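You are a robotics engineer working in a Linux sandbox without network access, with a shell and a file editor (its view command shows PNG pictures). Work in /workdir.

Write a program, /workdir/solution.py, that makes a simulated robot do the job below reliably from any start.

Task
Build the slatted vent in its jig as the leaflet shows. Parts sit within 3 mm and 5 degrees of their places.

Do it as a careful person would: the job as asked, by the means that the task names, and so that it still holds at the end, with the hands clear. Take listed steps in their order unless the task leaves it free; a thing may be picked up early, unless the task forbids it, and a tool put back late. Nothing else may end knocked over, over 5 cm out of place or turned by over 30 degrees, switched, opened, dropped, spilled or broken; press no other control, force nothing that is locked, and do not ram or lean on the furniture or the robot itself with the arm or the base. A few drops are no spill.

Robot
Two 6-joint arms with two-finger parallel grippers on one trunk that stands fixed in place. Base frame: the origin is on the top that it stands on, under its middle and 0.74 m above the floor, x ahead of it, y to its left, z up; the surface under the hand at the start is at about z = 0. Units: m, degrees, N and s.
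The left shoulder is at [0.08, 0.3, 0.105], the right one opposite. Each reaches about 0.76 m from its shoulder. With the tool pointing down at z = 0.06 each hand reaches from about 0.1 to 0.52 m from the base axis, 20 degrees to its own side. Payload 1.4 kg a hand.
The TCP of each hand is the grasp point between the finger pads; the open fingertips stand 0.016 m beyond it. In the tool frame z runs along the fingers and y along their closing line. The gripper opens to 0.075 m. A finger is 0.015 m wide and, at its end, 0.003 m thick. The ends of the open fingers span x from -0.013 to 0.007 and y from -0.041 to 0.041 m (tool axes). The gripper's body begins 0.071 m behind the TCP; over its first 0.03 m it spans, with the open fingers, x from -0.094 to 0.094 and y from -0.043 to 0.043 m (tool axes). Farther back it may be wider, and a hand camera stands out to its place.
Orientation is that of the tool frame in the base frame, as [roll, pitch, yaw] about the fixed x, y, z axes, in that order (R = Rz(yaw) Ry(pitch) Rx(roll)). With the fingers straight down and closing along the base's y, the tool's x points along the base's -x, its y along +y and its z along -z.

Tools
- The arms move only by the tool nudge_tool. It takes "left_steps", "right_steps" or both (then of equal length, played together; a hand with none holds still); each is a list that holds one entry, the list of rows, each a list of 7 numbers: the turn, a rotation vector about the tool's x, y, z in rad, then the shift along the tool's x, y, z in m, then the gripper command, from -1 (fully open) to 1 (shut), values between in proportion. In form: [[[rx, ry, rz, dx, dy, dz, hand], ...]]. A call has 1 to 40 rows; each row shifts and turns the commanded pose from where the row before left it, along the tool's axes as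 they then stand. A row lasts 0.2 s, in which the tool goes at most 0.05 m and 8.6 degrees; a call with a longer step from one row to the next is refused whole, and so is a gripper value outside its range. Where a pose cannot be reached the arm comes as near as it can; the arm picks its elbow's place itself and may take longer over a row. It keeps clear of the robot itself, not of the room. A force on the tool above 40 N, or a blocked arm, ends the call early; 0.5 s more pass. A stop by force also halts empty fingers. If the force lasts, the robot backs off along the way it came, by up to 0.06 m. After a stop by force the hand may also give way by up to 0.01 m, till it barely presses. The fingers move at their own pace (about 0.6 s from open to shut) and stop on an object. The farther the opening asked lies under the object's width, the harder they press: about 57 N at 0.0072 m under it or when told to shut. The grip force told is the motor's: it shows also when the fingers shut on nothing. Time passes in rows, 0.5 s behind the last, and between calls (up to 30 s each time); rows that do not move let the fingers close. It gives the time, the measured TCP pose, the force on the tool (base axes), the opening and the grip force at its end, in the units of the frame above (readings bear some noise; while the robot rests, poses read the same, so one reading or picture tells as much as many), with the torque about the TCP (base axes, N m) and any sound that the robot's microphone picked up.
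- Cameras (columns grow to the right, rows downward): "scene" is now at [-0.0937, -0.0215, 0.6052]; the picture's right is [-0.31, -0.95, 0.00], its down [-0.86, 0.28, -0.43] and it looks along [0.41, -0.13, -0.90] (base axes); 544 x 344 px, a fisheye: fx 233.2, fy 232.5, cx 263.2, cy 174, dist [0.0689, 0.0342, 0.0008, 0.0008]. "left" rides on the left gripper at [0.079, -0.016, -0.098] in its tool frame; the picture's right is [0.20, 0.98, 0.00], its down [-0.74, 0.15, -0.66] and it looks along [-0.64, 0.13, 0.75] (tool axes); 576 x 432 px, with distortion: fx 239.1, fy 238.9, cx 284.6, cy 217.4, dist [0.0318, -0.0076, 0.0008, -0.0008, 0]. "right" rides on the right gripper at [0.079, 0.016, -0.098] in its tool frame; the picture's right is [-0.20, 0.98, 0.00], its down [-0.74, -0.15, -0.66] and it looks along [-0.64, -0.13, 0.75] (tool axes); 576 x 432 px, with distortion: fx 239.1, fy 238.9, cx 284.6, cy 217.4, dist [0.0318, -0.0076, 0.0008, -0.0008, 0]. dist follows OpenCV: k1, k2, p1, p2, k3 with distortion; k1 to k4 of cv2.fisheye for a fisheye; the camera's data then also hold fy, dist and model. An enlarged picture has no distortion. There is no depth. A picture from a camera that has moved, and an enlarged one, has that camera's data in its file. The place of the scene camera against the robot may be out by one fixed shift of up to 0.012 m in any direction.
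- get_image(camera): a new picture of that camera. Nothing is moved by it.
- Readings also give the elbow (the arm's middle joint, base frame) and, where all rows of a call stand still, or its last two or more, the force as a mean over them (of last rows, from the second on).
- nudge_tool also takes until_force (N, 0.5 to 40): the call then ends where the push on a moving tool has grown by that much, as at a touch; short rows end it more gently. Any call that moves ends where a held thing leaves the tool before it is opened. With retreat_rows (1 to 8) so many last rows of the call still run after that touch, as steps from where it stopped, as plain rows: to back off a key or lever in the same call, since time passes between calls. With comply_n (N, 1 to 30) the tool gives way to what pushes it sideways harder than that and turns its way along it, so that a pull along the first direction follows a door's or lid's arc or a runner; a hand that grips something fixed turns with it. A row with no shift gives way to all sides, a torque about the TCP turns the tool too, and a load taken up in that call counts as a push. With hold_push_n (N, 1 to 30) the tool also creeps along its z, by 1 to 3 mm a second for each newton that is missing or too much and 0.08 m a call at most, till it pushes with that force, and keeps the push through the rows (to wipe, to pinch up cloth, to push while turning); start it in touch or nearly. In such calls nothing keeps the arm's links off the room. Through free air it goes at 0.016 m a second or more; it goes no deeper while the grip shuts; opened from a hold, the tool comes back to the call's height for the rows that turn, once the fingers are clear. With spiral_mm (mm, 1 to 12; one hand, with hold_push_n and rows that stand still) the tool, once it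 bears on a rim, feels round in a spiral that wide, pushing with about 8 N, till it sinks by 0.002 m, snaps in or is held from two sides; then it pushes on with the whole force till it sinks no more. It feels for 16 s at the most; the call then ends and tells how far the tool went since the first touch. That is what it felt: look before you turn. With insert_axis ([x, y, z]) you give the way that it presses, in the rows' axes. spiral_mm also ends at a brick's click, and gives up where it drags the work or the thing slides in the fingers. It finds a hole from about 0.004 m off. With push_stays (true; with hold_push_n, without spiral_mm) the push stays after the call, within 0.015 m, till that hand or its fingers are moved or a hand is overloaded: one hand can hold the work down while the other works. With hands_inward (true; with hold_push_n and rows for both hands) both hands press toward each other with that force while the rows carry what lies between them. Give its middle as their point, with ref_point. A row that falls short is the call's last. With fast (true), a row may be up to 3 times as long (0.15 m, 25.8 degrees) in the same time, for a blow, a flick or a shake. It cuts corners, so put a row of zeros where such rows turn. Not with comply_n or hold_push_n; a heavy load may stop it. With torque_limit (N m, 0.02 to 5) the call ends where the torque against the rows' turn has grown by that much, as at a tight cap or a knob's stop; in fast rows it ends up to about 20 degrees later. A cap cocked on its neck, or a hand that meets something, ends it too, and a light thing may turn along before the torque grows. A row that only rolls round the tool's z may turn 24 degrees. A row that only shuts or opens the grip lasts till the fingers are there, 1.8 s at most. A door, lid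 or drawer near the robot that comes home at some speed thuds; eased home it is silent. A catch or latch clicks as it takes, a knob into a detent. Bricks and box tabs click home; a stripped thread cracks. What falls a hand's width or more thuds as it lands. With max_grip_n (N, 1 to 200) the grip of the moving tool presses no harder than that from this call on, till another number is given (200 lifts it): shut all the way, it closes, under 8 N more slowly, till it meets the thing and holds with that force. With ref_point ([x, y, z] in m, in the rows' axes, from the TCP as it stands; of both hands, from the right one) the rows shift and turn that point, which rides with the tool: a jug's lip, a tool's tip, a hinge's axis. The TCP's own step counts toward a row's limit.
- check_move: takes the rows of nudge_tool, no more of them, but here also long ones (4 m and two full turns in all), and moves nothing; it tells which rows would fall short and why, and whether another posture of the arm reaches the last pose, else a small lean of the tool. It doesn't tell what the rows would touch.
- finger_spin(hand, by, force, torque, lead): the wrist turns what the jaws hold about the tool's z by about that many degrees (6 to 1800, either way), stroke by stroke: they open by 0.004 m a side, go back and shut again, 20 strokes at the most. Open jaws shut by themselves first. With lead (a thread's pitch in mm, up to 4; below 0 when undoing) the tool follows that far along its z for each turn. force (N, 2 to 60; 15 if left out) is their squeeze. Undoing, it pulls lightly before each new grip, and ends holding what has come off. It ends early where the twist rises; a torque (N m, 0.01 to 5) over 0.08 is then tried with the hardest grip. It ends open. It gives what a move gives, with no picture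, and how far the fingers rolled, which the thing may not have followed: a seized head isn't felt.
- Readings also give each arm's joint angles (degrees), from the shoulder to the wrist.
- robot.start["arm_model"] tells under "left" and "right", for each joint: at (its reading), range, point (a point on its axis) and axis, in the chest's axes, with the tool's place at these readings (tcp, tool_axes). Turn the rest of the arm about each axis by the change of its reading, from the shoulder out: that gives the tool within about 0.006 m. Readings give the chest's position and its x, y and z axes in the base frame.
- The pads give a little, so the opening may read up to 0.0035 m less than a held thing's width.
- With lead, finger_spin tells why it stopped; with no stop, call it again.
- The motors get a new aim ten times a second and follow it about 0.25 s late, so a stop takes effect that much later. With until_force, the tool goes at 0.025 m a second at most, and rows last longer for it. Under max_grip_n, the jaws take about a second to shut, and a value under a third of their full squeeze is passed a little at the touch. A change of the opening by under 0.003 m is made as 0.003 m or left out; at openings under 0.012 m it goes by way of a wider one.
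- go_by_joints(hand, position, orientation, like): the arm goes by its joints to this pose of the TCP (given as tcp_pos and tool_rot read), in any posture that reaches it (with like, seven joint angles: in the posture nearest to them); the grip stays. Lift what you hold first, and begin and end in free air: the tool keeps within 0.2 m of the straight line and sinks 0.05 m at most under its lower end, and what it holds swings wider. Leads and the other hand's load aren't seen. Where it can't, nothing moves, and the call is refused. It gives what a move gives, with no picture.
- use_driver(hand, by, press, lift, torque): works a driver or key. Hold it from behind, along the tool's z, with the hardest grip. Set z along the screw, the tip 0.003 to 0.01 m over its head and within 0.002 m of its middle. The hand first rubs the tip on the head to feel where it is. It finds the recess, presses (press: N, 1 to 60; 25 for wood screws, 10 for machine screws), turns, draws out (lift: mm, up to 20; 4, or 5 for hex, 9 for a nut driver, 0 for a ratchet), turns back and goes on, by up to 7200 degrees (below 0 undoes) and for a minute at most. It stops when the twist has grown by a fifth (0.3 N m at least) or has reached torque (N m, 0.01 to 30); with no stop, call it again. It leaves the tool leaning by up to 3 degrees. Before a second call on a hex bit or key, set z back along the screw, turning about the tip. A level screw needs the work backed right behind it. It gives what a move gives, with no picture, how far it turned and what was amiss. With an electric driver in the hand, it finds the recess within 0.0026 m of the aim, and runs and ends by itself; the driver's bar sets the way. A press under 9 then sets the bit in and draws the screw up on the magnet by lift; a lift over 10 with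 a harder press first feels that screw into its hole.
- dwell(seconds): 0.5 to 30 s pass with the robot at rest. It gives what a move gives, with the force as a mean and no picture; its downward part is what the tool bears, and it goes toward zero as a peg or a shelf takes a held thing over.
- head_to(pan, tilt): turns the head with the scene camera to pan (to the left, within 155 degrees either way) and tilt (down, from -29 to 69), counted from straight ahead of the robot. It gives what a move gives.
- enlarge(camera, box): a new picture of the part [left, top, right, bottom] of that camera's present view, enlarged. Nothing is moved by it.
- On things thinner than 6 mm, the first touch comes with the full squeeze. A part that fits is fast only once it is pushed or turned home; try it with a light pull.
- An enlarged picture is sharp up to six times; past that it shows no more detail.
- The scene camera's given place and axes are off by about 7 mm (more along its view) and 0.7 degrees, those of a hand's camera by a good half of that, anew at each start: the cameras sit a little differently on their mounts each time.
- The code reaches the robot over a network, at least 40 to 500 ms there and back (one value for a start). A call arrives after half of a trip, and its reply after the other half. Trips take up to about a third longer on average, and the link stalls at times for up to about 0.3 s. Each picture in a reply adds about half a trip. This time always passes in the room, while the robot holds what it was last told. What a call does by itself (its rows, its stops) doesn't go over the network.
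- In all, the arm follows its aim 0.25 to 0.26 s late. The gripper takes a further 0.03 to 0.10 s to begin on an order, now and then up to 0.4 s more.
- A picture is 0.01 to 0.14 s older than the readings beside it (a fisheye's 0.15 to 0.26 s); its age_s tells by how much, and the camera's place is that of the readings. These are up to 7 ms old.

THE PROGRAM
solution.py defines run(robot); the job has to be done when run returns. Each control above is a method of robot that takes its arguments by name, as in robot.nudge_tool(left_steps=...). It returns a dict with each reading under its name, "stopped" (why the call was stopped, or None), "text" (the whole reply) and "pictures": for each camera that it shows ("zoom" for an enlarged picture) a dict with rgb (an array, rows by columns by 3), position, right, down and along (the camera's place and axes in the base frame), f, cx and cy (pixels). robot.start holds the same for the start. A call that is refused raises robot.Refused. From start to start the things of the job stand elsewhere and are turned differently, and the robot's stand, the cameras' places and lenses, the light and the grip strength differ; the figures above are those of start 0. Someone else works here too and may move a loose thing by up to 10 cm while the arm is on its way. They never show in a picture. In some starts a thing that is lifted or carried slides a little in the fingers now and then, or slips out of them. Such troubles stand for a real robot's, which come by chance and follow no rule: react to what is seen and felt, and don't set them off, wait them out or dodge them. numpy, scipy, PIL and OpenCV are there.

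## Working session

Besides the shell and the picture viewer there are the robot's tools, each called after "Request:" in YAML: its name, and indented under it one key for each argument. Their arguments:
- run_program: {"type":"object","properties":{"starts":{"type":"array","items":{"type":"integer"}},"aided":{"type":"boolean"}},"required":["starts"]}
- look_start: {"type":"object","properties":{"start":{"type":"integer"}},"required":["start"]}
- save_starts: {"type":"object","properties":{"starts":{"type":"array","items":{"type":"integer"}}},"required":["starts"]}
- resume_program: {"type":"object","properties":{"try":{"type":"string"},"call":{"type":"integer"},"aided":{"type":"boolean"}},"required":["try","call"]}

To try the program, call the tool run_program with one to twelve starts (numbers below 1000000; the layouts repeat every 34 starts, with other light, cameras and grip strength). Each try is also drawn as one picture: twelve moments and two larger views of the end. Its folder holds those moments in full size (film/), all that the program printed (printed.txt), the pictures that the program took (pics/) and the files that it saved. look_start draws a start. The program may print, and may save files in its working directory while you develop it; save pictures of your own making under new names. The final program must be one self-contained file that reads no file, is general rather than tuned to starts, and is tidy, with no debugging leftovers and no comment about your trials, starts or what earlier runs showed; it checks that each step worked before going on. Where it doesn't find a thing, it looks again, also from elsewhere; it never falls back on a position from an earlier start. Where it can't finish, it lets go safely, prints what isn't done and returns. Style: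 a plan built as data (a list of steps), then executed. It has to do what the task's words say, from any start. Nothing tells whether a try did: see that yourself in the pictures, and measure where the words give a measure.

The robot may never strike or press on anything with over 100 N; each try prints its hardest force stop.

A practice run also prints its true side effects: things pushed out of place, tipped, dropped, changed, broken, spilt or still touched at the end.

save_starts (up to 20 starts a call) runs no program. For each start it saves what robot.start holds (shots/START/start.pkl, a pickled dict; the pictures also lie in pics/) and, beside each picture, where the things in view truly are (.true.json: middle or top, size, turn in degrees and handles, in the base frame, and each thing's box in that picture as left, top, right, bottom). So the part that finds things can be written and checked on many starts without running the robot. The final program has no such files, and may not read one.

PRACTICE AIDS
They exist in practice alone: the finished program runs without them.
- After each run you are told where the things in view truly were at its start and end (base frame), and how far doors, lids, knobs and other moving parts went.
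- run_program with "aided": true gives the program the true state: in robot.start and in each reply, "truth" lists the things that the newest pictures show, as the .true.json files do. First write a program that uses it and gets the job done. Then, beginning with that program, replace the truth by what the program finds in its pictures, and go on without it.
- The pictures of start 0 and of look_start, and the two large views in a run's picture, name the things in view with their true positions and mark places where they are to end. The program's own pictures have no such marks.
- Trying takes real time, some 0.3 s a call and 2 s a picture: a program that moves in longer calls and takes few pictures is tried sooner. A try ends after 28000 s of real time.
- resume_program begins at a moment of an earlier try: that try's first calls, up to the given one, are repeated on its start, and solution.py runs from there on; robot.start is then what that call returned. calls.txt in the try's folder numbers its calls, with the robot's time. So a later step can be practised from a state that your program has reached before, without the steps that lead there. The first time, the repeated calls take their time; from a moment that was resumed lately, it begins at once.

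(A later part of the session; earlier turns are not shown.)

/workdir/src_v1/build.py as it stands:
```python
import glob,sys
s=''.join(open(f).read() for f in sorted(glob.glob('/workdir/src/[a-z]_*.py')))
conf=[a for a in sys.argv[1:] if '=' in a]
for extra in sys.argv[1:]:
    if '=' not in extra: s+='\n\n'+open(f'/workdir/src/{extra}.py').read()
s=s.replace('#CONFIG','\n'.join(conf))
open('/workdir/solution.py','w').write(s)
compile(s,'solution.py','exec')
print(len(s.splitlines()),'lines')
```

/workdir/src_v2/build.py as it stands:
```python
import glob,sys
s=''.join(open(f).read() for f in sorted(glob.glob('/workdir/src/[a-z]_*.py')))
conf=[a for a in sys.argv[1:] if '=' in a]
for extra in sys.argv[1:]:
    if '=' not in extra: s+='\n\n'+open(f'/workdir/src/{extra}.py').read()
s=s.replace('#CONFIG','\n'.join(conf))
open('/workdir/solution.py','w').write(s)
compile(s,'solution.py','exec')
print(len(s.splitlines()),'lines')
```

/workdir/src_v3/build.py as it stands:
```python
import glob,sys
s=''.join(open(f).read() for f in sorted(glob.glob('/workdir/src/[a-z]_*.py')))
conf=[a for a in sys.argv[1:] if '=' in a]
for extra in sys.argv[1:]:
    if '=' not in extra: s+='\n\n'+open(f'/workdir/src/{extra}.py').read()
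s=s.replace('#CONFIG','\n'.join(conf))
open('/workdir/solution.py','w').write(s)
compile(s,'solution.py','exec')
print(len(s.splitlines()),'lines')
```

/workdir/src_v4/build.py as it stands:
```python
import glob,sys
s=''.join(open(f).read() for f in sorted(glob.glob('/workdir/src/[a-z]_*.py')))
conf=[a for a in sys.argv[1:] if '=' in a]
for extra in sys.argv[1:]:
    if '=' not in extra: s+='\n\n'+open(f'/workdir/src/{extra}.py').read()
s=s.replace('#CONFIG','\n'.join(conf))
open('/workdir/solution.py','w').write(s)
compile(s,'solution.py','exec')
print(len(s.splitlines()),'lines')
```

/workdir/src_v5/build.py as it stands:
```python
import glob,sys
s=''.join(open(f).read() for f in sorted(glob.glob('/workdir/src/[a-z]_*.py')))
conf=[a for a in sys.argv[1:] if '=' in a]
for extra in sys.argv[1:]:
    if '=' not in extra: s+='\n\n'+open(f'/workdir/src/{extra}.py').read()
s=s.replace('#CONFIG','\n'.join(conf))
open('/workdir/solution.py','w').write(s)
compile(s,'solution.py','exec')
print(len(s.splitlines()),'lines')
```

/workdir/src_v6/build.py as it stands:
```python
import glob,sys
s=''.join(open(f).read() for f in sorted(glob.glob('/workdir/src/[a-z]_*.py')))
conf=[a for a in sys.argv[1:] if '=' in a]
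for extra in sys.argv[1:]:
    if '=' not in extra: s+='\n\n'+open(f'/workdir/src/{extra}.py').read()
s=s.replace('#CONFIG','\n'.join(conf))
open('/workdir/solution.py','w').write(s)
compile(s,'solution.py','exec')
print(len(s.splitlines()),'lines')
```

Request:
resume_program:
  try: "025_start30"
  call: 56
  aided: true

```text
start 30: the program ran to its end; ended at 467 s after 181 calls; force stops 0; side effects: none; picture: runs/027_start30/film.png
truly, at the start (base frame, m): near jamb middle [0.291, 0.223, 0.023], turned 2.0 degrees; end board middle [0.447, 0.05, 0.023], turned -3.0 degrees; long facing middle [0.418, 0.318, 0.006], turned -1.0 degrees; short facing middle [0.416, -0.329, 0.006], turned -2.0 degrees; far jamb middle [0.36, 0.268, 0.023], turned -1.0 degrees; end board middle [0.443, 0.17, 0.023], turned -93.0 degrees; long facing middle [0.453, 0.411, 0.006], turned -10.0 degrees; short facing middle [0.522, -0.081, 0.006], turned -179.0 degrees; cedar slat middle [0.288, -0.217, 0.028], turned -90.0 degrees; cedar slat middle [0.288, -0.255, 0.028], turned -90.0 degrees; cedar slat middle [0.288, -0.293, 0.028], turned -90.0 degrees; cedar slat middle [0.288, -0.331, 0.028], turned -90.0 degrees; cedar slat middle [0.288, -0.369, 0.028], turned -90.0 degrees; cedar slat middle [0.288, -0.407, 0.028], turned -90.0 degrees; dowel middle [0.465, -0.035, 0.022], turned -90.0 degrees; dowel middle [0.465, -0.073, 0.022], turned -90.0 degrees
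truly, at the end (base frame, m): near jamb middle [0.243, 0.0, 0.035], turned -90.0 degrees; end board middle [0.447, 0.05, 0.023], turned -3.0 degrees; long facing middle [0.418, 0.318, 0.006], turned -1.0 degrees; short facing middle [0.416, -0.329, 0.006], turned -2.0 degrees; far jamb middle [0.381, 0.0, 0.035], turned -90.0 degrees; end board middle [0.443, 0.17, 0.023], turned -93.0 degrees; long facing middle [0.453, 0.411, 0.006], turned -10.0 degrees; short facing middle [0.522, -0.081, 0.006], turned -179.0 degrees; cedar slat middle [0.288, -0.217, 0.028], turned -90.0 degrees; cedar slat middle [0.288, -0.255, 0.028], turned -90.0 degrees; cedar slat middle [0.288, -0.293, 0.028], turned -90.0 degrees; cedar slat middle [0.288, -0.331, 0.028], turned -90.0 degrees; cedar slat middle [0.288, -0.369, 0.028], turned -90.0 degrees; cedar slat middle [0.288, -0.407, 0.028], turned -90.0 degrees; dowel middle [0.465, -0.035, 0.022], turned -90.0 degrees; dowel middle [0.465, -0.073, 0.022], turned -90.0 degrees
Setback: the near jamb is the other way round.
The vent is built.
```

```bash
cd /workdir; grep -v "look \|go \|settle\|lower \|follow miss" runs/027_start30/log.txt | cut -c1-220 | head -70
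```

```text
  56     0 ==== STEP near jamb real 0s
  56     0 planned in 5s
  56     0 PICK far jamb at [349. 275.  23.] up [0. 0. 1.] left cost 0.0 z [ 0.  0. -1.] tip [-0.  0.  7.] tilt 0 open 38 short 0
  67   172  opening 0.0 -> 17.7 F[-2.  0.  2.]
  70   175 SET_DOWN [155.   6.  23.] left cost 0.0 z [ 0.01  0.   -1.  ] tip [1. 0. 8.] tilt 0 open 29 short 0
  72   182  ENTER
  85   195  PUSH_HOME
  90   202  opening 29.0 -> 28.7 F[ 1. -4. -1.]
  90   202  WITHDRAW
  92   205 PICK near jamb at [283. 242.   9.] up [ 0.01 -1.   -0.  ] left cost 2.0 z [-0.  1. -0.] tip [60.  7. -0.] tilt 0 open 66 short 0
 101   222  opening 0.0 -> 45.8 F[-2. -0.  0.]
 104   226 HAND_OVER [260.   0. 200.] right cost 0.8 z [-0.  0. -1.] tip [-20.   0.  -1.] tilt 0 open 40 short 0
 109   242  SETBACK the near jamb is the other way round
 109   242 RECOVER
 112   246  opening 40.0 -> 40.1 F[1. 0. 0.]
 112   246  WITHDRAW
 113   249  SET_DOWN [305. 256.   9.] left cost 1.0 z [0.01 0.99 0.12] tip [-61.   4.   7.] tilt 0 open 73 short 2
 116   262   SLID [ -0.8  -2.2   3.4| 6.96  3.09  0.31]
 116   262   ENTER
 123   270   SLID [ -0.0   0.3  -0.4|-1.81  0.19  0.22]
 126   273   SLID [  0.0   0.3  -0.4|-1.86  0.18  0.24]
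 126   273   PUSH_HOME
 129   275   SLID [ -0.1   1.4  -0.5|-1.75  0.26  1.41]
 131   279   opening 73.5 -> 73.7 F[ 2. -1. -1.]
 131   279   WITHDRAW
 135   288  SEARCH
 139   288   SURVEY missing {} jig [301.35   6.26] []
 139   288 PICK near jamb at [305. 256.   9.] up [ 0. -1. -0.] left cost 1.4 z [ 0.  1. -0.] tip [30.  7. -0.] tilt 0 open 66 short 0
 146   305  opening 0.0 -> 45.6 F[-4.  0.  1.]
 149   308 HAND_OVER [340.   0. 170.] right cost 0.0 z [-0.  0. -1.] tip [ 0.  0. -1.] tilt 0 open 40 short 0
 166   345  opening 0.0 -> 17.7 F[ 3.  0. -0.]
 168   347  opening 65.6 -> 65.5 F[-0. -1. -1.]
 168   347  WITHDRAW
 170   351 INSERT [232.   6.  35.] right cost 0.0 z [ 0.  0. -1.] tip [ 1.  0. -2.] tilt 0 open 28 short 0
 174   367  ENTER
 187   381  SLID [  1.1   0.2   2.0|-0.04 -0.64  0.26]
 191   390  PUSH_HOME
 196   396  opening 28.2 -> 28.7 F[-0.  1.  1.]
 196   396  WITHDRAW
 199   399  presence 121.8
 199   399  SEATED near jamb out 0.4 est-true [-0.3  0.2  0.1] y-90.0 t0 [ -0.1   0.2   0.1|-0.05 -0.89 -0.10]
 199   399 ==== STEP far jamb real 181s
 199   399 PICK far jamb at [155.   8.  23.] up [0. 0. 1.] right cost 0.5 z [-0.17  0.   -0.98] tip [ 0.  0. -0.] tilt 0 open 38 short 0
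 208   416  opening 0.0 -> 17.7 F[-1. -3.  0.]
 211   420 INSERT [371.   6.  35.] right cost 0.5 z [-0.17  0.   -0.98] tip [ 0.  0. -0.] tilt 0 open 28 short 0
 213   424  ENTER
 224   442  PUSH_HOME
 229   448  opening 28.0 -> 27.6 F[3. 3. 1.]
 229   448  WITHDRAW
 232   451  presence 186.3
 232   451  SEATED far jamb out -0.0 est-true [ 0.1  0.2 -0.2] y-90.0 t0 [ -0.1   0.2  -0.2|-0.04 -0.09 -0.11]
 236   466 opening 65.6 -> 65.5 F[0. 0. 1.]
 237   467 opening 28.0 -> 27.6 F[-1. -2.  1.]
 237   467 END real 221s
```

View /workdir/runs/027_start30/film.png

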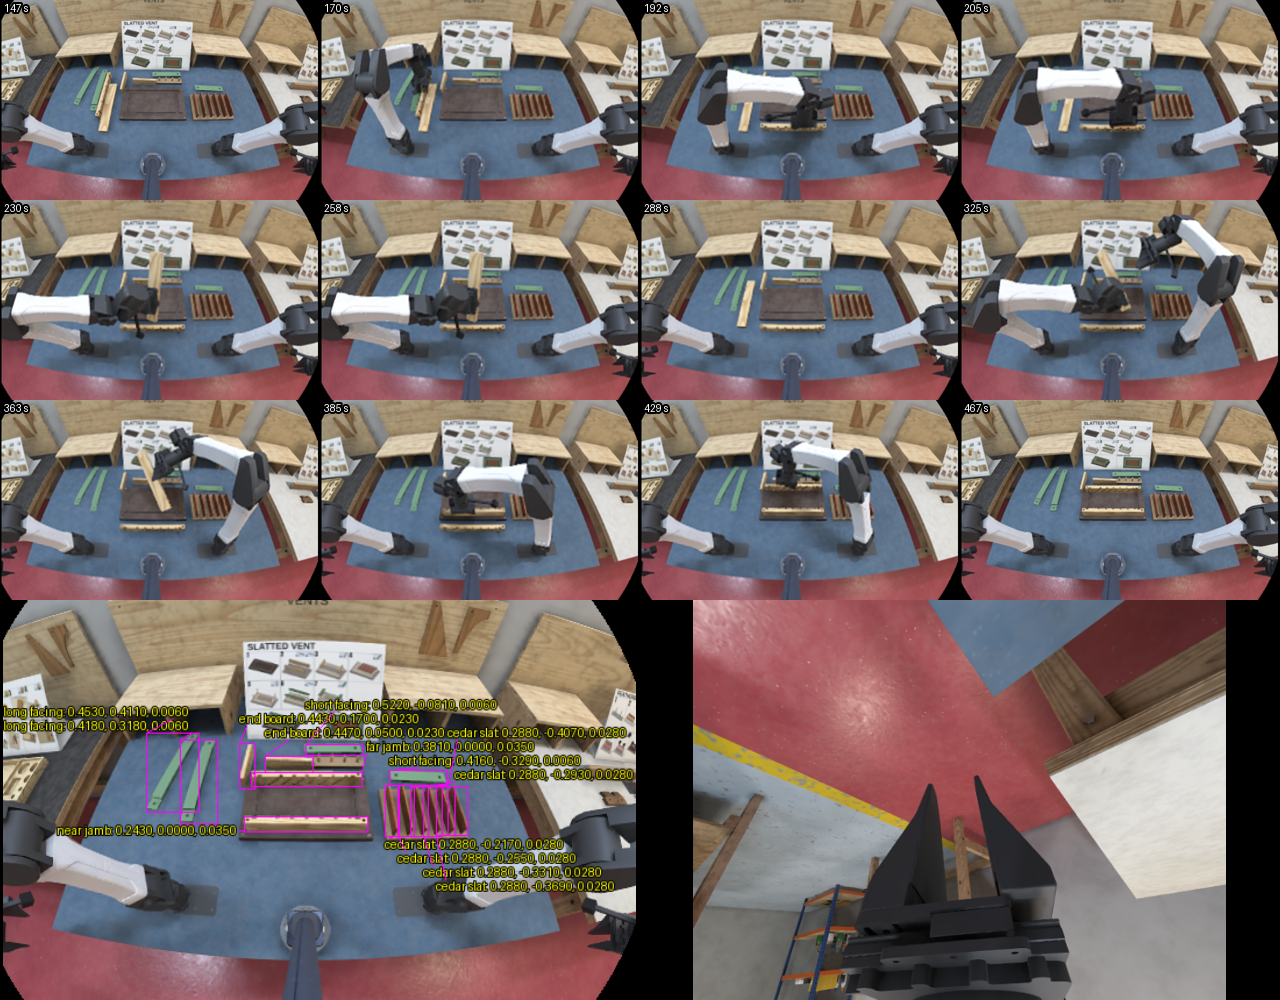

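```bash
cd /workdir; python3 src/build.py debug "DROPS={'random':['near jamb','far jamb','long facing','short facing','end board','slat'],'n':2}"
```

```text
2622 lines
```

Request:
run_program:
  starts: [54,55,56,57,58,59,60,61,62,63,64,65]
  aided: true

```text
start 54: the program ran to its end; ended at 1345 s after 792 calls; force stops 0; side effects: none; picture: runs/028_start54/film.png
truly, at the start (base frame, m): near jamb middle [0.227, 0.097, 0.023], turned 1.0 degrees; end board middle [0.446, 0.041, 0.023], turned -9.0 degrees; long facing middle [0.372, 0.226, 0.006], turned 180.0 degrees; short facing middle [0.457, -0.396, 0.006], turned 165.0 degrees; far jamb middle [0.365, 0.16, 0.023], turned 0.0 degrees; end board middle [0.509, -0.057, 0.023], turned -164.0 degrees; long facing middle [0.33, 0.34, 0.006], turned 5.0 degrees; short facing middle [0.551, -0.464, 0.006], turned -14.0 degrees; cedar slat middle [0.288, -0.317, 0.028], turned -90.0 degrees; cedar slat middle [0.288, -0.355, 0.028], turned -90.0 degrees; cedar slat middle [0.288, -0.393, 0.028], turned -90.0 degrees; cedar slat middle [0.288, -0.431, 0.028], turned -90.0 degrees; cedar slat middle [0.288, -0.469, 0.028], turned -90.0 degrees; cedar slat middle [0.288, -0.507, 0.028], turned -90.0 degrees; dowel middle [0.465, -0.135, 0.022], turned -90.0 degrees; dowel middle [0.465, -0.173, 0.022], turned -90.0 degrees
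truly, at the end (base frame, m): near jamb middle [0.243, -0.1, 0.035], turned -90.0 degrees; end board middle [0.311, 0.022, 0.035], turned -90.0 degrees; long facing middle [0.242, -0.101, 0.064], turned 90.0 degrees; short facing middle [0.311, 0.037, 0.064], turned 90.0 degrees; far jamb middle [0.381, -0.1, 0.035], turned -90.0 degrees; end board middle [0.312, -0.222, 0.035], turned -90.0 degrees; long facing middle [0.381, -0.101, 0.064], turned -90.0 degrees; short facing middle [0.311, -0.238, 0.064], turned 90.0 degrees; cedar slat middle [0.311, -0.015, 0.038], turned -90.0 degrees; cedar slat middle [0.311, -0.049, 0.038], turned -90.0 degrees; cedar slat middle [0.311, -0.083, 0.038], turned -90.0 degrees; cedar slat middle [0.311, -0.117, 0.038], turned -90.0 degrees; cedar slat middle [0.311, -0.151, 0.038], turned -90.0 degrees; cedar slat middle [0.312, -0.185, 0.038], turned -90.0 degrees; dowel middle [0.381, 0.036, 0.055], turned -44.0 degrees; dowel middle [0.243, 0.036, 0.055], turned 101.0 degrees
Setback: injected drop.
Setback: injected drop.
The vent is built.

start 55: the program ran to its end; ended at 2808 s after 1316 calls; force stops 0; side effects: none; picture: runs/028_start55/film.png
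truly, at the start (base frame, m): near jamb middle [0.33, 0.203, 0.023], turned -3.0 degrees; end board middle [0.502, 0.054, 0.023], turned 20.0 degrees; long facing middle [0.379, 0.305, 0.006], turned -4.0 degrees; short facing middle [0.41, -0.353, 0.006], turned -3.0 degrees; far jamb middle [0.379, 0.252, 0.023], turned 0.0 degrees; end board middle [0.431, 0.086, 0.023], turned 175.0 degrees; long facing middle [0.356, 0.443, 0.006], turned -167.0 degrees; short facing middle [0.524, -0.366, 0.006], turned -173.0 degrees; cedar slat middle [0.288, -0.217, 0.028], turned -90.0 degrees; cedar slat middle [0.288, -0.255, 0.028], turned -90.0 degrees; cedar slat middle [0.288, -0.293, 0.028], turned -90.0 degrees; cedar slat middle [0.288, -0.331, 0.028], turned -90.0 degrees; cedar slat middle [0.288, -0.369, 0.028], turned -90.0 degrees; cedar slat middle [0.288, -0.407, 0.028], turned -90.0 degrees; dowel middle [0.465, -0.073, 0.022], turned -90.0 degrees; dowel middle [0.465, -0.111, 0.022], turned -90.0 degrees
truly, at the end (base frame, m): near jamb middle [0.243, 0.0, 0.035], turned -90.0 degrees; end board middle [0.312, -0.122, 0.035], turned 90.0 degrees; long facing middle [0.381, 0.0, 0.064], turned -90.0 degrees; short facing middle [0.312, 0.136, 0.064], turned 90.0 degrees; far jamb middle [0.381, 0.0, 0.035], turned -90.0 degrees; end board middle [0.312, 0.122, 0.035], turned -90.0 degrees; long facing middle [0.243, -0.001, 0.064], turned 90.0 degrees; short facing middle [0.313, -0.138, 0.064], turned -90.0 degrees; cedar slat middle [0.312, 0.084, 0.038], turned -90.0 degrees; cedar slat middle [0.312, 0.05, 0.038], turned -90.0 degrees; cedar slat middle [0.312, 0.016, 0.038], turned -90.0 degrees; cedar slat middle [0.312, -0.018, 0.038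], turned -90.0 degrees; cedar slat middle [0.312, -0.052, 0.038], turned -90.0 degrees; cedar slat middle [0.312, -0.086, 0.038], turned -90.0 degrees; dowel middle [0.243, 0.136, 0.055], turned -11.0 degrees; dowel middle [0.381, 0.136, 0.055], turned -101.0 degrees
Setback: injected drop.
Setback: the near jamb is not to be seen in the left hand.
Setback: the near jamb is the other way round.
Setback: the near jamb is not where it was.
Setback: the near jamb is not where it was.
Setback: the near jamb is not where it was.
Setback: the near jamb is not where it was.
Setback: the near jamb is not where it was.
Setback: the near jamb is not where it was.
Setback: the near jamb is not where it was.
Setback: the near jamb is not where it was.
Setback: the near jamb is not where it was.
Setback: the near jamb is not where it was.
Setback: the near jamb is not where it was.
Setback: the near jamb is not where it was.
Setback: the near jamb is not where it was.
Setback: the fingers did not close on the near jamb.
Setback: the near jamb is the other way round.
Setback: the left short facing does not go in.
Setback: injected drop.
The vent is built.

start 56: the program ran to its end; ended at 1625 s after 747 calls; force stops 0; side effects: none; picture: runs/028_start56/film.png
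truly, at the start (base frame, m): near jamb middle [0.374, 0.241, 0.023], turned -2.0 degrees; end board middle [0.456, 0.12, 0.023], turned 0.0 degrees; long facing middle [0.407, 0.374, 0.006], turned -2.0 degrees; short facing middle [0.424, -0.292, 0.006], turned -172.0 degrees; far jamb middle [0.352, 0.312, 0.023], turned -4.0 degrees; end board middle [0.522, 0.059, 0.023], turned 17.0 degrees; long facing middle [0.257, 0.499, 0.006], turned -163.0 degrees; short facing middle [0.512, -0.209, 0.006], turned -178.0 degrees; cedar slat middle [0.288, -0.167, 0.028], turned -90.0 degrees; cedar slat middle [0.288, -0.205, 0.028], turned -90.0 degrees; cedar slat middle [0.288, -0.243, 0.028], turned -90.0 degrees; cedar slat middle [0.288, -0.281, 0.028], turned -90.0 degrees; cedar slat middle [0.288, -0.319, 0.028], turned -90.0 degrees; cedar slat middle [0.288, -0.357, 0.028], turned -90.0 degrees; dowel middle [0.465, -0.061, 0.022], turned -90.0 degrees; dowel middle [0.465, -0.099, 0.022], turned -90.0 degrees
truly, at the end (base frame, m): near jamb middle [0.243, 0.05, 0.035], turned -90.0 degrees; end board middle [0.312, 0.172, 0.035], turned 90.0 degrees; long facing middle [0.407, 0.374, 0.006], turned -2.0 degrees; short facing middle [0.424, -0.292, 0.006], turned -172.0 degrees; far jamb middle [0.381, 0.05, 0.035], turned -90.0 degrees; end board middle [0.312, -0.072, 0.035], turned 90.0 degrees; long facing middle [0.257, 0.499, 0.006], turned -163.0 degrees; short facing middle [0.512, -0.209, 0.006], turned -178.0 degrees; cedar slat middle [0.311, 0.135, 0.038], turned -90.0 degrees; cedar slat middle [0.312, 0.101, 0.038], turned -90.0 degrees; cedar slat middle [0.311, 0.067, 0.038], turned -90.0 degrees; cedar slat middle [0.377, -0.137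, 0.013], turned -90.0 degrees; cedar slat middle [0.312, 0.033, 0.038], turned -90.0 degrees; cedar slat middle [0.312, -0.001, 0.038], turned -90.0 degrees; dowel middle [0.465, 0.015, 0.022], turned -90.0 degrees; dowel middle [0.465, -0.023, 0.022], turned -90.0 degrees
Setback: injected drop.
Setback: the end board is not where it was.
Setback: injected drop.
Setback: the fingers did not close on the slat.
Setback: no hand can bring the slat 6 to its place.
Setback: no hand can bring the slat 6 to its place.
Setback: the fingers have no room at the slat.
Setback: no hand can bring the slat 6 to its place.
Setback: no hand can bring the slat 6 to its place.
Setback: no hand can bring the slat 6 to its place.
Setback: the fingers did not close on the slat.
Setback: the slat is not where it was.
Setback: the fingers have no room at the slat.
Setback: no hand can bring the slat 6 to its place.
Setback: the slat is not where it was.
Setback: the fingers have no room at the slat.
Setback: the fingers have no room at the slat.
Setback: no hand can bring the slat 6 to its place.
Setback: the fingers have no room at the slat.
Setback: no hand can bring the slat 6 to its place.
Setback: the slat is not where it was.
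Setback: the fingers have no room at the slat.
Setback: no hand can bring the slat 6 to its place.
Not done: slat 6, near left dowel, far left dowel, near right dowel, far right dowel, near long facing, far long facing, left short facing, right short facing.

start 57: the program ran to its end; ended at 1614 s after 860 calls; force stops 0; side effects: none; picture: runs/028_start57/film.png
truly, at the start (base frame, m): near jamb middle [0.379, 0.143, 0.023], turned -1.0 degrees; end board middle [0.44, 0.036, 0.023], turned -5.0 degrees; long facing middle [0.289, 0.28, 0.006], turned 179.0 degrees; short facing middle [0.424, -0.347, 0.006], turned -168.0 degrees; far jamb middle [0.335, 0.219, 0.023], turned -2.0 degrees; end board middle [0.542, 0.008, 0.023], turned -17.0 degrees; long facing middle [0.261, 0.414, 0.006], turned -168.0 degrees; short facing middle [0.532, -0.409, 0.006], turned 5.0 degrees; cedar slat middle [0.288, -0.267, 0.028], turned -90.0 degrees; cedar slat middle [0.288, -0.305, 0.028], turned -90.0 degrees; cedar slat middle [0.288, -0.343, 0.028], turned -90.0 degrees; cedar slat middle [0.288, -0.381, 0.028], turned -90.0 degrees; cedar slat middle [0.288, -0.419, 0.028], turned -90.0 degrees; cedar slat middle [0.288, -0.457, 0.028], turned -90.0 degrees; dowel middle [0.465, -0.085, 0.022], turned -90.0 degrees; dowel middle [0.465, -0.123, 0.022], turned -90.0 degrees
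truly, at the end (base frame, m): near jamb middle [0.243, -0.05, 0.035], turned -90.0 degrees; end board middle [0.312, 0.072, 0.035], turned 90.0 degrees; long facing middle [0.381, -0.05, 0.064], turned 90.0 degrees; short facing middle [0.312, 0.086, 0.064], turned -90.0 degrees; far jamb middle [0.381, -0.05, 0.035], turned -90.0 degrees; end board middle [0.312, -0.172, 0.035], turned -90.0 degrees; long facing middle [0.242, -0.051, 0.064], turned 90.0 degrees; short facing middle [0.311, -0.188, 0.064], turned -90.0 degrees; cedar slat middle [0.311, 0.035, 0.038], turned -90.0 degrees; cedar slat middle [0.311, 0.001, 0.038], turned -90.0 degrees; cedar slat middle [0.311, -0.033, 0.038], turned -90.0 degrees; cedar slat middle [0.311, -0.067, 0.038], turned -90.0 degrees; cedar slat middle [0.311, -0.101, 0.038], turned -90.0 degrees; cedar slat middle [0.312, -0.135, 0.038], turned -90.0 degrees; dowel middle [0.381, 0.086, 0.055], turned -52.0 degrees; dowel middle [0.381, -0.187, 0.055], turned -101.0 degrees
Setback: injected drop.
Setback: injected drop.
The vent is built.

start 58: the program ran to its end; ended at 466 s after 208 calls; force stops 0; side effects: none; picture: runs/028_start58/film.png
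truly, at the start (base frame, m): near jamb middle [0.316, 0.202, 0.023], turned 13.0 degrees; end board middle [0.454, 0.066, 0.023], turned 145.0 degrees; long facing middle [0.393, 0.305, 0.006], turned -2.0 degrees; short facing middle [0.426, -0.262, 0.006], turned 15.0 degrees; far jamb middle [0.301, 0.479, 0.023], turned -4.0 degrees; end board middle [0.52, 0.06, 0.023], turned 2.0 degrees; long facing middle [0.34, 0.369, 0.006], turned 0.0 degrees; short facing middle [0.234, -0.515, 0.006], turned 124.0 degrees; cedar slat middle [0.288, -0.217, 0.028], turned -90.0 degrees; cedar slat middle [0.288, -0.255, 0.028], turned -90.0 degrees; cedar slat middle [0.288, -0.293, 0.028], turned -90.0 degrees; cedar slat middle [0.288, -0.331, 0.028], turned -90.0 degrees; cedar slat middle [0.288, -0.369, 0.028], turned -90.0 degrees; cedar slat middle [0.288, -0.407, 0.028], turned -90.0 degrees; dowel middle [0.465, -0.073, 0.022], turned -90.0 degrees; dowel middle [0.465, -0.111, 0.022], turned -90.0 degrees
truly, at the end (base frame, m): near jamb middle [0.225, 0.0, 0.027], turned -90.0 degrees; end board middle [0.297, 0.054, 0.033], turned 0.0 degrees; long facing middle [0.393, 0.305, 0.006], turned -2.0 degrees; short facing middle [0.426, -0.262, 0.006], turned 15.0 degrees; far jamb middle [0.381, 0.0, 0.035], turned -90.0 degrees; end board middle [0.52, 0.06, 0.023], turned 2.0 degrees; long facing middle [0.34, 0.369, 0.006], turned 0.0 degrees; short facing middle [0.234, -0.515, 0.006], turned 124.0 degrees; cedar slat middle [0.288, -0.217, 0.028], turned -90.0 degrees; cedar slat middle [0.288, -0.255, 0.028], turned -90.0 degrees; cedar slat middle [0.288, -0.293, 0.028], turned -90.0 degrees; cedar slat middle [0.288, -0.331, 0.028], turned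 -90.0 degrees; cedar slat middle [0.288, -0.369, 0.028], turned -90.0 degrees; cedar slat middle [0.288, -0.407, 0.028], turned -90.0 degrees; dowel middle [0.465, -0.035, 0.022], turned -90.0 degrees; dowel middle [0.465, -0.073, 0.022], turned -90.0 degrees
Setback: injected drop.
Setback: the left arm was stopped (stopped in row 8 (left hand): the held thing left the tool; the commanded pose is now the measured one).
Setback: injected drop.
The near jamb has left its seat.
FAILED left end board KeyError('near jamb')

start 59: the program ran to its end; ended at 2058 s after 1122 calls; force stops 0; side effects: none; picture: runs/028_start59/film.png
truly, at the start (base frame, m): near jamb middle [0.365, 0.211, 0.023], turned -171.0 degrees; end board middle [0.548, 0.056, 0.023], turned -174.0 degrees; long facing middle [0.341, 0.317, 0.006], turned 1.0 degrees; short facing middle [0.406, -0.312, 0.006], turned -4.0 degrees; far jamb middle [0.363, 0.269, 0.023], turned 0.0 degrees; end board middle [0.501, 0.096, 0.023], turned -171.0 degrees; long facing middle [0.35, 0.4, 0.006], turned 175.0 degrees; short facing middle [0.502, -0.276, 0.006], turned 172.0 degrees; cedar slat middle [0.288, -0.217, 0.028], turned -90.0 degrees; cedar slat middle [0.288, -0.255, 0.028], turned -90.0 degrees; cedar slat middle [0.288, -0.293, 0.028], turned -90.0 degrees; cedar slat middle [0.288, -0.331, 0.028], turned -90.0 degrees; cedar slat middle [0.288, -0.369, 0.028], turned -90.0 degrees; cedar slat middle [0.288, -0.407, 0.028], turned -90.0 degrees; dowel middle [0.465, -0.035, 0.022], turned -90.0 degrees; dowel middle [0.465, -0.073, 0.022], turned -90.0 degrees
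truly, at the end (base frame, m): near jamb middle [0.243, 0.0, 0.035], turned -90.0 degrees; end board middle [0.312, 0.122, 0.035], turned 90.0 degrees; long facing middle [0.243, 0.0, 0.064], turned -90.0 degrees; short facing middle [0.313, -0.138, 0.064], turned -90.0 degrees; far jamb middle [0.381, 0.0, 0.035], turned -90.0 degrees; end board middle [0.311, -0.122, 0.035], turned 90.0 degrees; long facing middle [0.382, -0.001, 0.064], turned 90.0 degrees; short facing middle [0.312, 0.137, 0.064], turned 90.0 degrees; cedar slat middle [0.312, 0.085, 0.038], turned -90.0 degrees; cedar slat middle [0.312, 0.051, 0.038], turned -90.0 degrees; cedar slat middle [0.312, 0.017, 0.038], turned -90.0 degrees; cedar slat middle [0.311, -0.017, 0.038], turned -90.0 degrees; cedar slat middle [0.311, -0.051, 0.038], turned -90.0 degrees; cedar slat middle [0.311, -0.085, 0.038], turned -90.0 degrees; dowel middle [0.242, 0.136, 0.055], turned -34.0 degrees; dowel middle [0.381, 0.136, 0.055], turned -124.0 degrees
Setback: the left arm was stopped (stopped in row 5 (left hand): the held thing left the tool; the commanded pose is now the measured one).
Setback: injected drop.
Setback: the left arm was stopped (stopped in row 9 (left hand): the held thing left the tool; the commanded pose is now the measured one).
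Setback: no hand can bring the far jamb to its place.
Setback: no hand can bring the far jamb to its place.
Setback: the fingers have no room at the far jamb.
Setback: the fingers have no room at the far jamb.
Setback: the far jamb is not where it was.
Setback: the far jamb is not where it was.
Setback: the fingers have no room at the end board.
Setback: the fingers have no room at the end board.
Setback: the end board is not to be seen in the left hand.
Setback: injected drop.
The vent is built.

start 60: the program ran to its end; ended at 1873 s after 1035 calls; force stops 0; side effects: none; picture: runs/028_start60/film.png
truly, at the start (base frame, m): near jamb middle [0.34, 0.199, 0.023], turned 3.0 degrees; end board middle [0.546, 0.16, 0.023], turned -2.0 degrees; long facing middle [0.327, 0.342, 0.006], turned 2.0 degrees; short facing middle [0.427, -0.303, 0.006], turned 2.0 degrees; far jamb middle [0.374, 0.258, 0.023], turned 1.0 degrees; end board middle [0.468, 0.099, 0.023], turned 14.0 degrees; long facing middle [0.326, 0.514, 0.006], turned 37.0 degrees; short facing middle [0.509, -0.305, 0.006], turned -17.0 degrees; cedar slat middle [0.288, -0.217, 0.028], turned -90.0 degrees; cedar slat middle [0.288, -0.255, 0.028], turned -90.0 degrees; cedar slat middle [0.288, -0.293, 0.028], turned -90.0 degrees; cedar slat middle [0.288, -0.331, 0.028], turned -90.0 degrees; cedar slat middle [0.288, -0.369, 0.028], turned -90.0 degrees; cedar slat middle [0.288, -0.407, 0.028], turned -90.0 degrees; dowel middle [0.465, -0.035, 0.022], turned -90.0 degrees; dowel middle [0.465, -0.073, 0.022], turned -90.0 degrees
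truly, at the end (base frame, m): near jamb middle [0.243, 0.0, 0.035], turned -90.0 degrees; end board middle [0.312, -0.122, 0.035], turned -90.0 degrees; long facing middle [0.381, 0.0, 0.064], turned -90.0 degrees; short facing middle [0.311, -0.138, 0.064], turned -90.0 degrees; far jamb middle [0.381, 0.0, 0.035], turned -90.0 degrees; end board middle [0.313, 0.122, 0.035], turned 90.0 degrees; long facing middle [0.243, -0.001, 0.064], turned -90.0 degrees; short facing middle [0.312, 0.137, 0.064], turned 90.0 degrees; cedar slat middle [0.312, 0.084, 0.038], turned -90.0 degrees; cedar slat middle [0.312, 0.05, 0.038], turned -90.0 degrees; cedar slat middle [0.312, 0.016, 0.038], turned -90.0 degrees; cedar slat middle [0.312, -0.018, 0.038], turned -90.0 degrees; cedar slat middle [0.312, -0.052, 0.038], turned -90.0 degrees; cedar slat middle [0.312, -0.086, 0.038], turned -90.0 degrees; dowel middle [0.243, 0.136, 0.055], turned -56.0 degrees; dowel middle [0.381, 0.136, 0.055], turned -101.0 degrees
Setback: injected drop.
Setback: injected drop.
The vent is built.

start 61: the program ran to its end; ended at 1572 s after 783 calls; force stops 0; side effects: none; picture: runs/028_start61/film.png
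truly, at the start (base frame, m): near jamb middle [0.23, 0.107, 0.023], turned 2.0 degrees; end board middle [0.438, 0.027, 0.023], turned 3.0 degrees; long facing middle [0.46, 0.226, 0.006], turned 0.0 degrees; short facing middle [0.474, -0.384, 0.006], turned -77.0 degrees; far jamb middle [0.322, 0.167, 0.023], turned 3.0 degrees; end board middle [0.498, 0.085, 0.023], turned -174.0 degrees; long facing middle [0.421, 0.315, 0.006], turned 0.0 degrees; short facing middle [0.381, -0.586, 0.006], turned -83.0 degrees; cedar slat middle [0.288, -0.317, 0.028], turned -90.0 degrees; cedar slat middle [0.288, -0.355, 0.028], turned -90.0 degrees; cedar slat middle [0.288, -0.393, 0.028], turned -90.0 degrees; cedar slat middle [0.288, -0.431, 0.028], turned -90.0 degrees; cedar slat middle [0.288, -0.469, 0.028], turned -90.0 degrees; cedar slat middle [0.288, -0.507, 0.028], turned -90.0 degrees; dowel middle [0.465, -0.135, 0.022], turned -90.0 degrees; dowel middle [0.465, -0.173, 0.022], turned -90.0 degrees
truly, at the end (base frame, m): near jamb middle [0.243, -0.1, 0.035], turned -90.0 degrees; end board middle [0.311, 0.022, 0.035], turned 90.0 degrees; long facing middle [0.242, -0.101, 0.064], turned -90.0 degrees; short facing middle [0.311, -0.238, 0.064], turned -90.0 degrees; far jamb middle [0.381, -0.1, 0.035], turned -90.0 degrees; end board middle [0.311, -0.222, 0.035], turned 90.0 degrees; long facing middle [0.381, -0.101, 0.064], turned -90.0 degrees; short facing middle [0.311, 0.035, 0.064], turned -90.0 degrees; cedar slat middle [0.311, -0.015, 0.038], turned -90.0 degrees; cedar slat middle [0.311, -0.049, 0.038], turned -90.0 degrees; cedar slat middle [0.311, -0.083, 0.038], turned -90.0 degrees; cedar slat middle [0.311, -0.117, 0.038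], turned -90.0 degrees; cedar slat middle [0.311, -0.151, 0.038], turned -90.0 degrees; cedar slat middle [0.311, -0.185, 0.038], turned -90.0 degrees; dowel middle [0.242, 0.036, 0.055], turned 101.0 degrees; dowel middle [0.381, 0.036, 0.055], turned -34.0 degrees
Setback: injected drop.
Setback: injected drop.
Setback: the long facing is not where it was.
The vent is built.

start 62: the program ran to its end; ended at 1993 s after 921 calls; force stops 0; side effects: none; picture: runs/028_start62/film.png
truly, at the start (base frame, m): near jamb middle [0.385, 0.162, 0.023], turned 0.0 degrees; end board middle [0.457, 0.082, 0.023], turned 42.0 degrees; long facing middle [0.368, 0.272, 0.006], turned -1.0 degrees; short facing middle [0.434, -0.331, 0.006], turned -1.0 degrees; far jamb middle [0.292, 0.216, 0.023], turned 1.0 degrees; end board middle [0.536, 0.052, 0.023], turned 0.0 degrees; long facing middle [0.287, 0.375, 0.006], turned 4.0 degrees; short facing middle [0.523, -0.371, 0.006], turned 1.0 degrees; cedar slat middle [0.288, -0.267, 0.028], turned -90.0 degrees; cedar slat middle [0.288, -0.305, 0.028], turned -90.0 degrees; cedar slat middle [0.288, -0.343, 0.028], turned -90.0 degrees; cedar slat middle [0.288, -0.381, 0.028], turned -90.0 degrees; cedar slat middle [0.288, -0.419, 0.028], turned -90.0 degrees; cedar slat middle [0.288, -0.457, 0.028], turned -90.0 degrees; dowel middle [0.465, -0.085, 0.022], turned -90.0 degrees; dowel middle [0.465, -0.123, 0.022], turned -90.0 degrees
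truly, at the end (base frame, m): near jamb middle [0.243, -0.05, 0.035], turned -90.0 degrees; end board middle [0.312, 0.073, 0.035], turned 90.0 degrees; long facing middle [0.324, 0.31, 0.006], turned -1.0 degrees; short facing middle [0.434, -0.331, 0.006], turned -1.0 degrees; far jamb middle [0.381, -0.05, 0.035], turned -90.0 degrees; end board middle [0.311, -0.172, 0.035], turned -90.0 degrees; long facing middle [0.287, 0.375, 0.006], turned 4.0 degrees; short facing middle [0.523, -0.371, 0.006], turned 1.0 degrees; cedar slat middle [0.207, -0.237, 0.013], turned -90.0 degrees; cedar slat middle [0.311, 0.035, 0.038], turned -90.0 degrees; cedar slat middle [0.311, 0.001, 0.038], turned -90.0 degrees; cedar slat middle [0.311, -0.033, 0.038], turned -90.0 degrees; cedar slat middle [0.311, -0.067, 0.038], turned -90.0 degrees; cedar slat middle [0.312, -0.101, 0.038], turned -90.0 degrees; dowel middle [0.465, -0.161, 0.022], turned -90.0 degrees; dowel middle [0.465, -0.199, 0.022], turned -90.0 degrees
Setback: a part has been moved.
Setback: a part has been moved.
Setback: injected drop.
Setback: the end board is not where it was.
Setback: injected drop.
Setback: something is in the way of the left hand.
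Setback: something is in the way of the left hand.
Setback: the fingers have no room at the slat.
Setback: something is in the way of the left hand.
Setback: no hand can bring the slat 6 to its place.
Setback: no hand can bring the slat 6 to its place.
Setback: no hand can bring the slat 6 to its place.
Setback: the fingers have no room at the slat.
Setback: the left arm has no clear way.
Setback: no hand can bring the slat 6 to its place.
Setback: the fingers have no room at the slat.
Setback: the fingers have no room at the slat.
Setback: the slat is not where it was.
Setback: the fingers have no room at the slat.
Setback: the fingers have no room at the slat.
Setback: no hand can bring the slat 6 to its place.
Setback: the fingers have no room at the slat.
Setback: no hand can bring the slat 6 to its place.
Setback: the fingers have no room at the slat.
Setback: the left arm has no clear way.
Setback: the left arm has no clear way.
Setback: something is in the way of the left hand.
Setback: no hand can bring the slat 6 to its place.
Setback: the fingers have no room at the slat.
Setback: the fingers have no room at the slat.
Setback: no hand can bring the slat 6 to its place.
Setback: the fingers have no room at the slat.
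Not done: slat 6, near left dowel, far left dowel, near right dowel, far right dowel, near long facing, far long facing, left short facing, right short facing.

start 63: the program ran to its end; ended at 1476 s after 849 calls; force stops 0; side effects: none; picture: runs/028_start63/film.png
truly, at the start (base frame, m): near jamb middle [0.308, 0.089, 0.023], turned -175.0 degrees; end board middle [0.456, -0.018, 0.023], turned 8.0 degrees; long facing middle [0.435, 0.227, 0.006], turned 5.0 degrees; short facing middle [0.416, -0.428, 0.006], turned 4.0 degrees; far jamb middle [0.404, 0.141, 0.023], turned 1.0 degrees; end board middle [0.533, -0.133, 0.023], turned 6.0 degrees; long facing middle [0.463, 0.362, 0.006], turned -166.0 degrees; short facing middle [0.524, -0.468, 0.006], turned -10.0 degrees; cedar slat middle [0.288, -0.317, 0.028], turned -90.0 degrees; cedar slat middle [0.288, -0.355, 0.028], turned -90.0 degrees; cedar slat middle [0.288, -0.393, 0.028], turned -90.0 degrees; cedar slat middle [0.288, -0.431, 0.028], turned -90.0 degrees; cedar slat middle [0.288, -0.469, 0.028], turned -90.0 degrees; cedar slat middle [0.288, -0.507, 0.028], turned -90.0 degrees; dowel middle [0.465, -0.135, 0.022], turned -90.0 degrees; dowel middle [0.465, -0.173, 0.022], turned -90.0 degrees
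truly, at the end (base frame, m): near jamb middle [0.243, -0.1, 0.035], turned -90.0 degrees; end board middle [0.312, 0.022, 0.035], turned 90.0 degrees; long facing middle [0.381, -0.099, 0.064], turned -90.0 degrees; short facing middle [0.311, 0.037, 0.064], turned 90.0 degrees; far jamb middle [0.381, -0.1, 0.035], turned -90.0 degrees; end board middle [0.311, -0.222, 0.035], turned 90.0 degrees; long facing middle [0.242, -0.1, 0.064], turned 90.0 degrees; short facing middle [0.311, -0.237, 0.064], turned 90.0 degrees; cedar slat middle [0.311, -0.015, 0.038], turned -90.0 degrees; cedar slat middle [0.311, -0.049, 0.038], turned -90.0 degrees; cedar slat middle [0.311, -0.083, 0.038], turned -90.0 degrees; cedar slat middle [0.311, -0.117, 0.038], turned -90.0 degrees; cedar slat middle [0.311, -0.151, 0.038], turned -90.0 degrees; cedar slat middle [0.311, -0.185, 0.038], turned -90.0 degrees; dowel middle [0.242, 0.036, 0.055], turned 101.0 degrees; dowel middle [0.381, 0.037, 0.055], turned -11.0 degrees
Setback: injected drop.
Setback: injected drop.
The vent is built.

start 64: the program ran to its end; ended at 1739 s after 829 calls; force stops 0; side effects: none; picture: runs/028_start64/film.png
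truly, at the start (base frame, m): near jamb middle [0.291, 0.223, 0.023], turned 2.0 degrees; end board middle [0.447, 0.05, 0.023], turned -3.0 degrees; long facing middle [0.418, 0.318, 0.006], turned -1.0 degrees; short facing middle [0.416, -0.329, 0.006], turned -2.0 degrees; far jamb middle [0.36, 0.268, 0.023], turned -1.0 degrees; end board middle [0.443, 0.17, 0.023], turned -93.0 degrees; long facing middle [0.453, 0.411, 0.006], turned -10.0 degrees; short facing middle [0.522, -0.081, 0.006], turned -179.0 degrees; cedar slat middle [0.288, -0.217, 0.028], turned -90.0 degrees; cedar slat middle [0.288, -0.255, 0.028], turned -90.0 degrees; cedar slat middle [0.288, -0.293, 0.028], turned -90.0 degrees; cedar slat middle [0.288, -0.331, 0.028], turned -90.0 degrees; cedar slat middle [0.288, -0.369, 0.028], turned -90.0 degrees; cedar slat middle [0.288, -0.407, 0.028], turned -90.0 degrees; dowel middle [0.465, -0.035, 0.022], turned -90.0 degrees; dowel middle [0.465, -0.073, 0.022], turned -90.0 degrees
truly, at the end (base frame, m): near jamb middle [0.243, 0.0, 0.035], turned -90.0 degrees; end board middle [0.312, -0.122, 0.035], turned 90.0 degrees; long facing middle [0.381, -0.001, 0.064], turned -90.0 degrees; short facing middle [0.312, 0.136, 0.064], turned -90.0 degrees; far jamb middle [0.381, 0.0, 0.035], turned -90.0 degrees; end board middle [0.311, 0.122, 0.035], turned -90.0 degrees; long facing middle [0.242, 0.0, 0.064], turned -90.0 degrees; short facing middle [0.312, -0.137, 0.064], turned -90.0 degrees; cedar slat middle [0.311, 0.085, 0.038], turned -90.0 degrees; cedar slat middle [0.312, -0.085, 0.038], turned -90.0 degrees; cedar slat middle [0.311, 0.051, 0.038], turned -90.0 degrees; cedar slat middle [0.311, 0.017, 0.038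], turned -90.0 degrees; cedar slat middle [0.311, -0.017, 0.038], turned -90.0 degrees; cedar slat middle [0.311, -0.051, 0.038], turned -90.0 degrees; dowel middle [0.243, 0.136, 0.055], turned -34.0 degrees; dowel middle [0.381, 0.136, 0.055], turned -11.0 degrees
Setback: injected drop.
Setback: a part has been moved.
Setback: injected drop.
Setback: the short facing is not where it was.
Setback: the short facing is not where it was.
Setback: the short facing is not where it was.
The vent is built.

start 65: the program ran to its end; ended at 1606 s after 810 calls; force stops 0; side effects: none; picture: runs/028_start65/film.png
truly, at the start (base frame, m): near jamb middle [0.286, 0.208, 0.023], turned 0.0 degrees; end board middle [0.434, 0.097, 0.023], turned 1.0 degrees; long facing middle [0.365, 0.322, 0.006], turned 0.0 degrees; short facing middle [0.412, -0.363, 0.006], turned 1.0 degrees; far jamb middle [0.428, 0.273, 0.023], turned 1.0 degrees; end board middle [0.482, 0.104, 0.023], turned 3.0 degrees; long facing middle [0.458, 0.476, 0.006], turned 32.0 degrees; short facing middle [0.535, -0.29, 0.006], turned 33.0 degrees; cedar slat middle [0.288, -0.217, 0.028], turned -90.0 degrees; cedar slat middle [0.288, -0.255, 0.028], turned -90.0 degrees; cedar slat middle [0.288, -0.293, 0.028], turned -90.0 degrees; cedar slat middle [0.288, -0.331, 0.028], turned -90.0 degrees; cedar slat middle [0.288, -0.369, 0.028], turned -90.0 degrees; cedar slat middle [0.288, -0.407, 0.028], turned -90.0 degrees; dowel middle [0.465, -0.073, 0.022], turned -90.0 degrees; dowel middle [0.465, -0.111, 0.022], turned -90.0 degrees
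truly, at the end (base frame, m): near jamb middle [0.243, 0.0, 0.035], turned -90.0 degrees; end board middle [0.312, 0.122, 0.035], turned 90.0 degrees; long facing middle [0.242, 0.001, 0.064], turned -90.0 degrees; short facing middle [0.313, 0.137, 0.064], turned 90.0 degrees; far jamb middle [0.381, 0.0, 0.035], turned -90.0 degrees; end board middle [0.312, -0.122, 0.035], turned 90.0 degrees; long facing middle [0.381, -0.001, 0.064], turned -91.0 degrees; short facing middle [0.311, -0.138, 0.064], turned -90.0 degrees; cedar slat middle [0.311, 0.085, 0.038], turned -90.0 degrees; cedar slat middle [0.311, 0.051, 0.038], turned -90.0 degrees; cedar slat middle [0.311, 0.017, 0.038], turned -90.0 degrees; cedar slat middle [0.311, -0.017, 0.038], turned -90.0 degrees; cedar slat middle [0.311, -0.051, 0.038], turned -90.0 degrees; cedar slat middle [0.312, -0.085, 0.038], turned -90.0 degrees; dowel middle [0.243, 0.137, 0.055], turned -11.0 degrees; dowel middle [0.382, 0.136, 0.055], turned -101.0 degrees
Setback: injected drop.
Setback: injected drop.
The vent is built.
```

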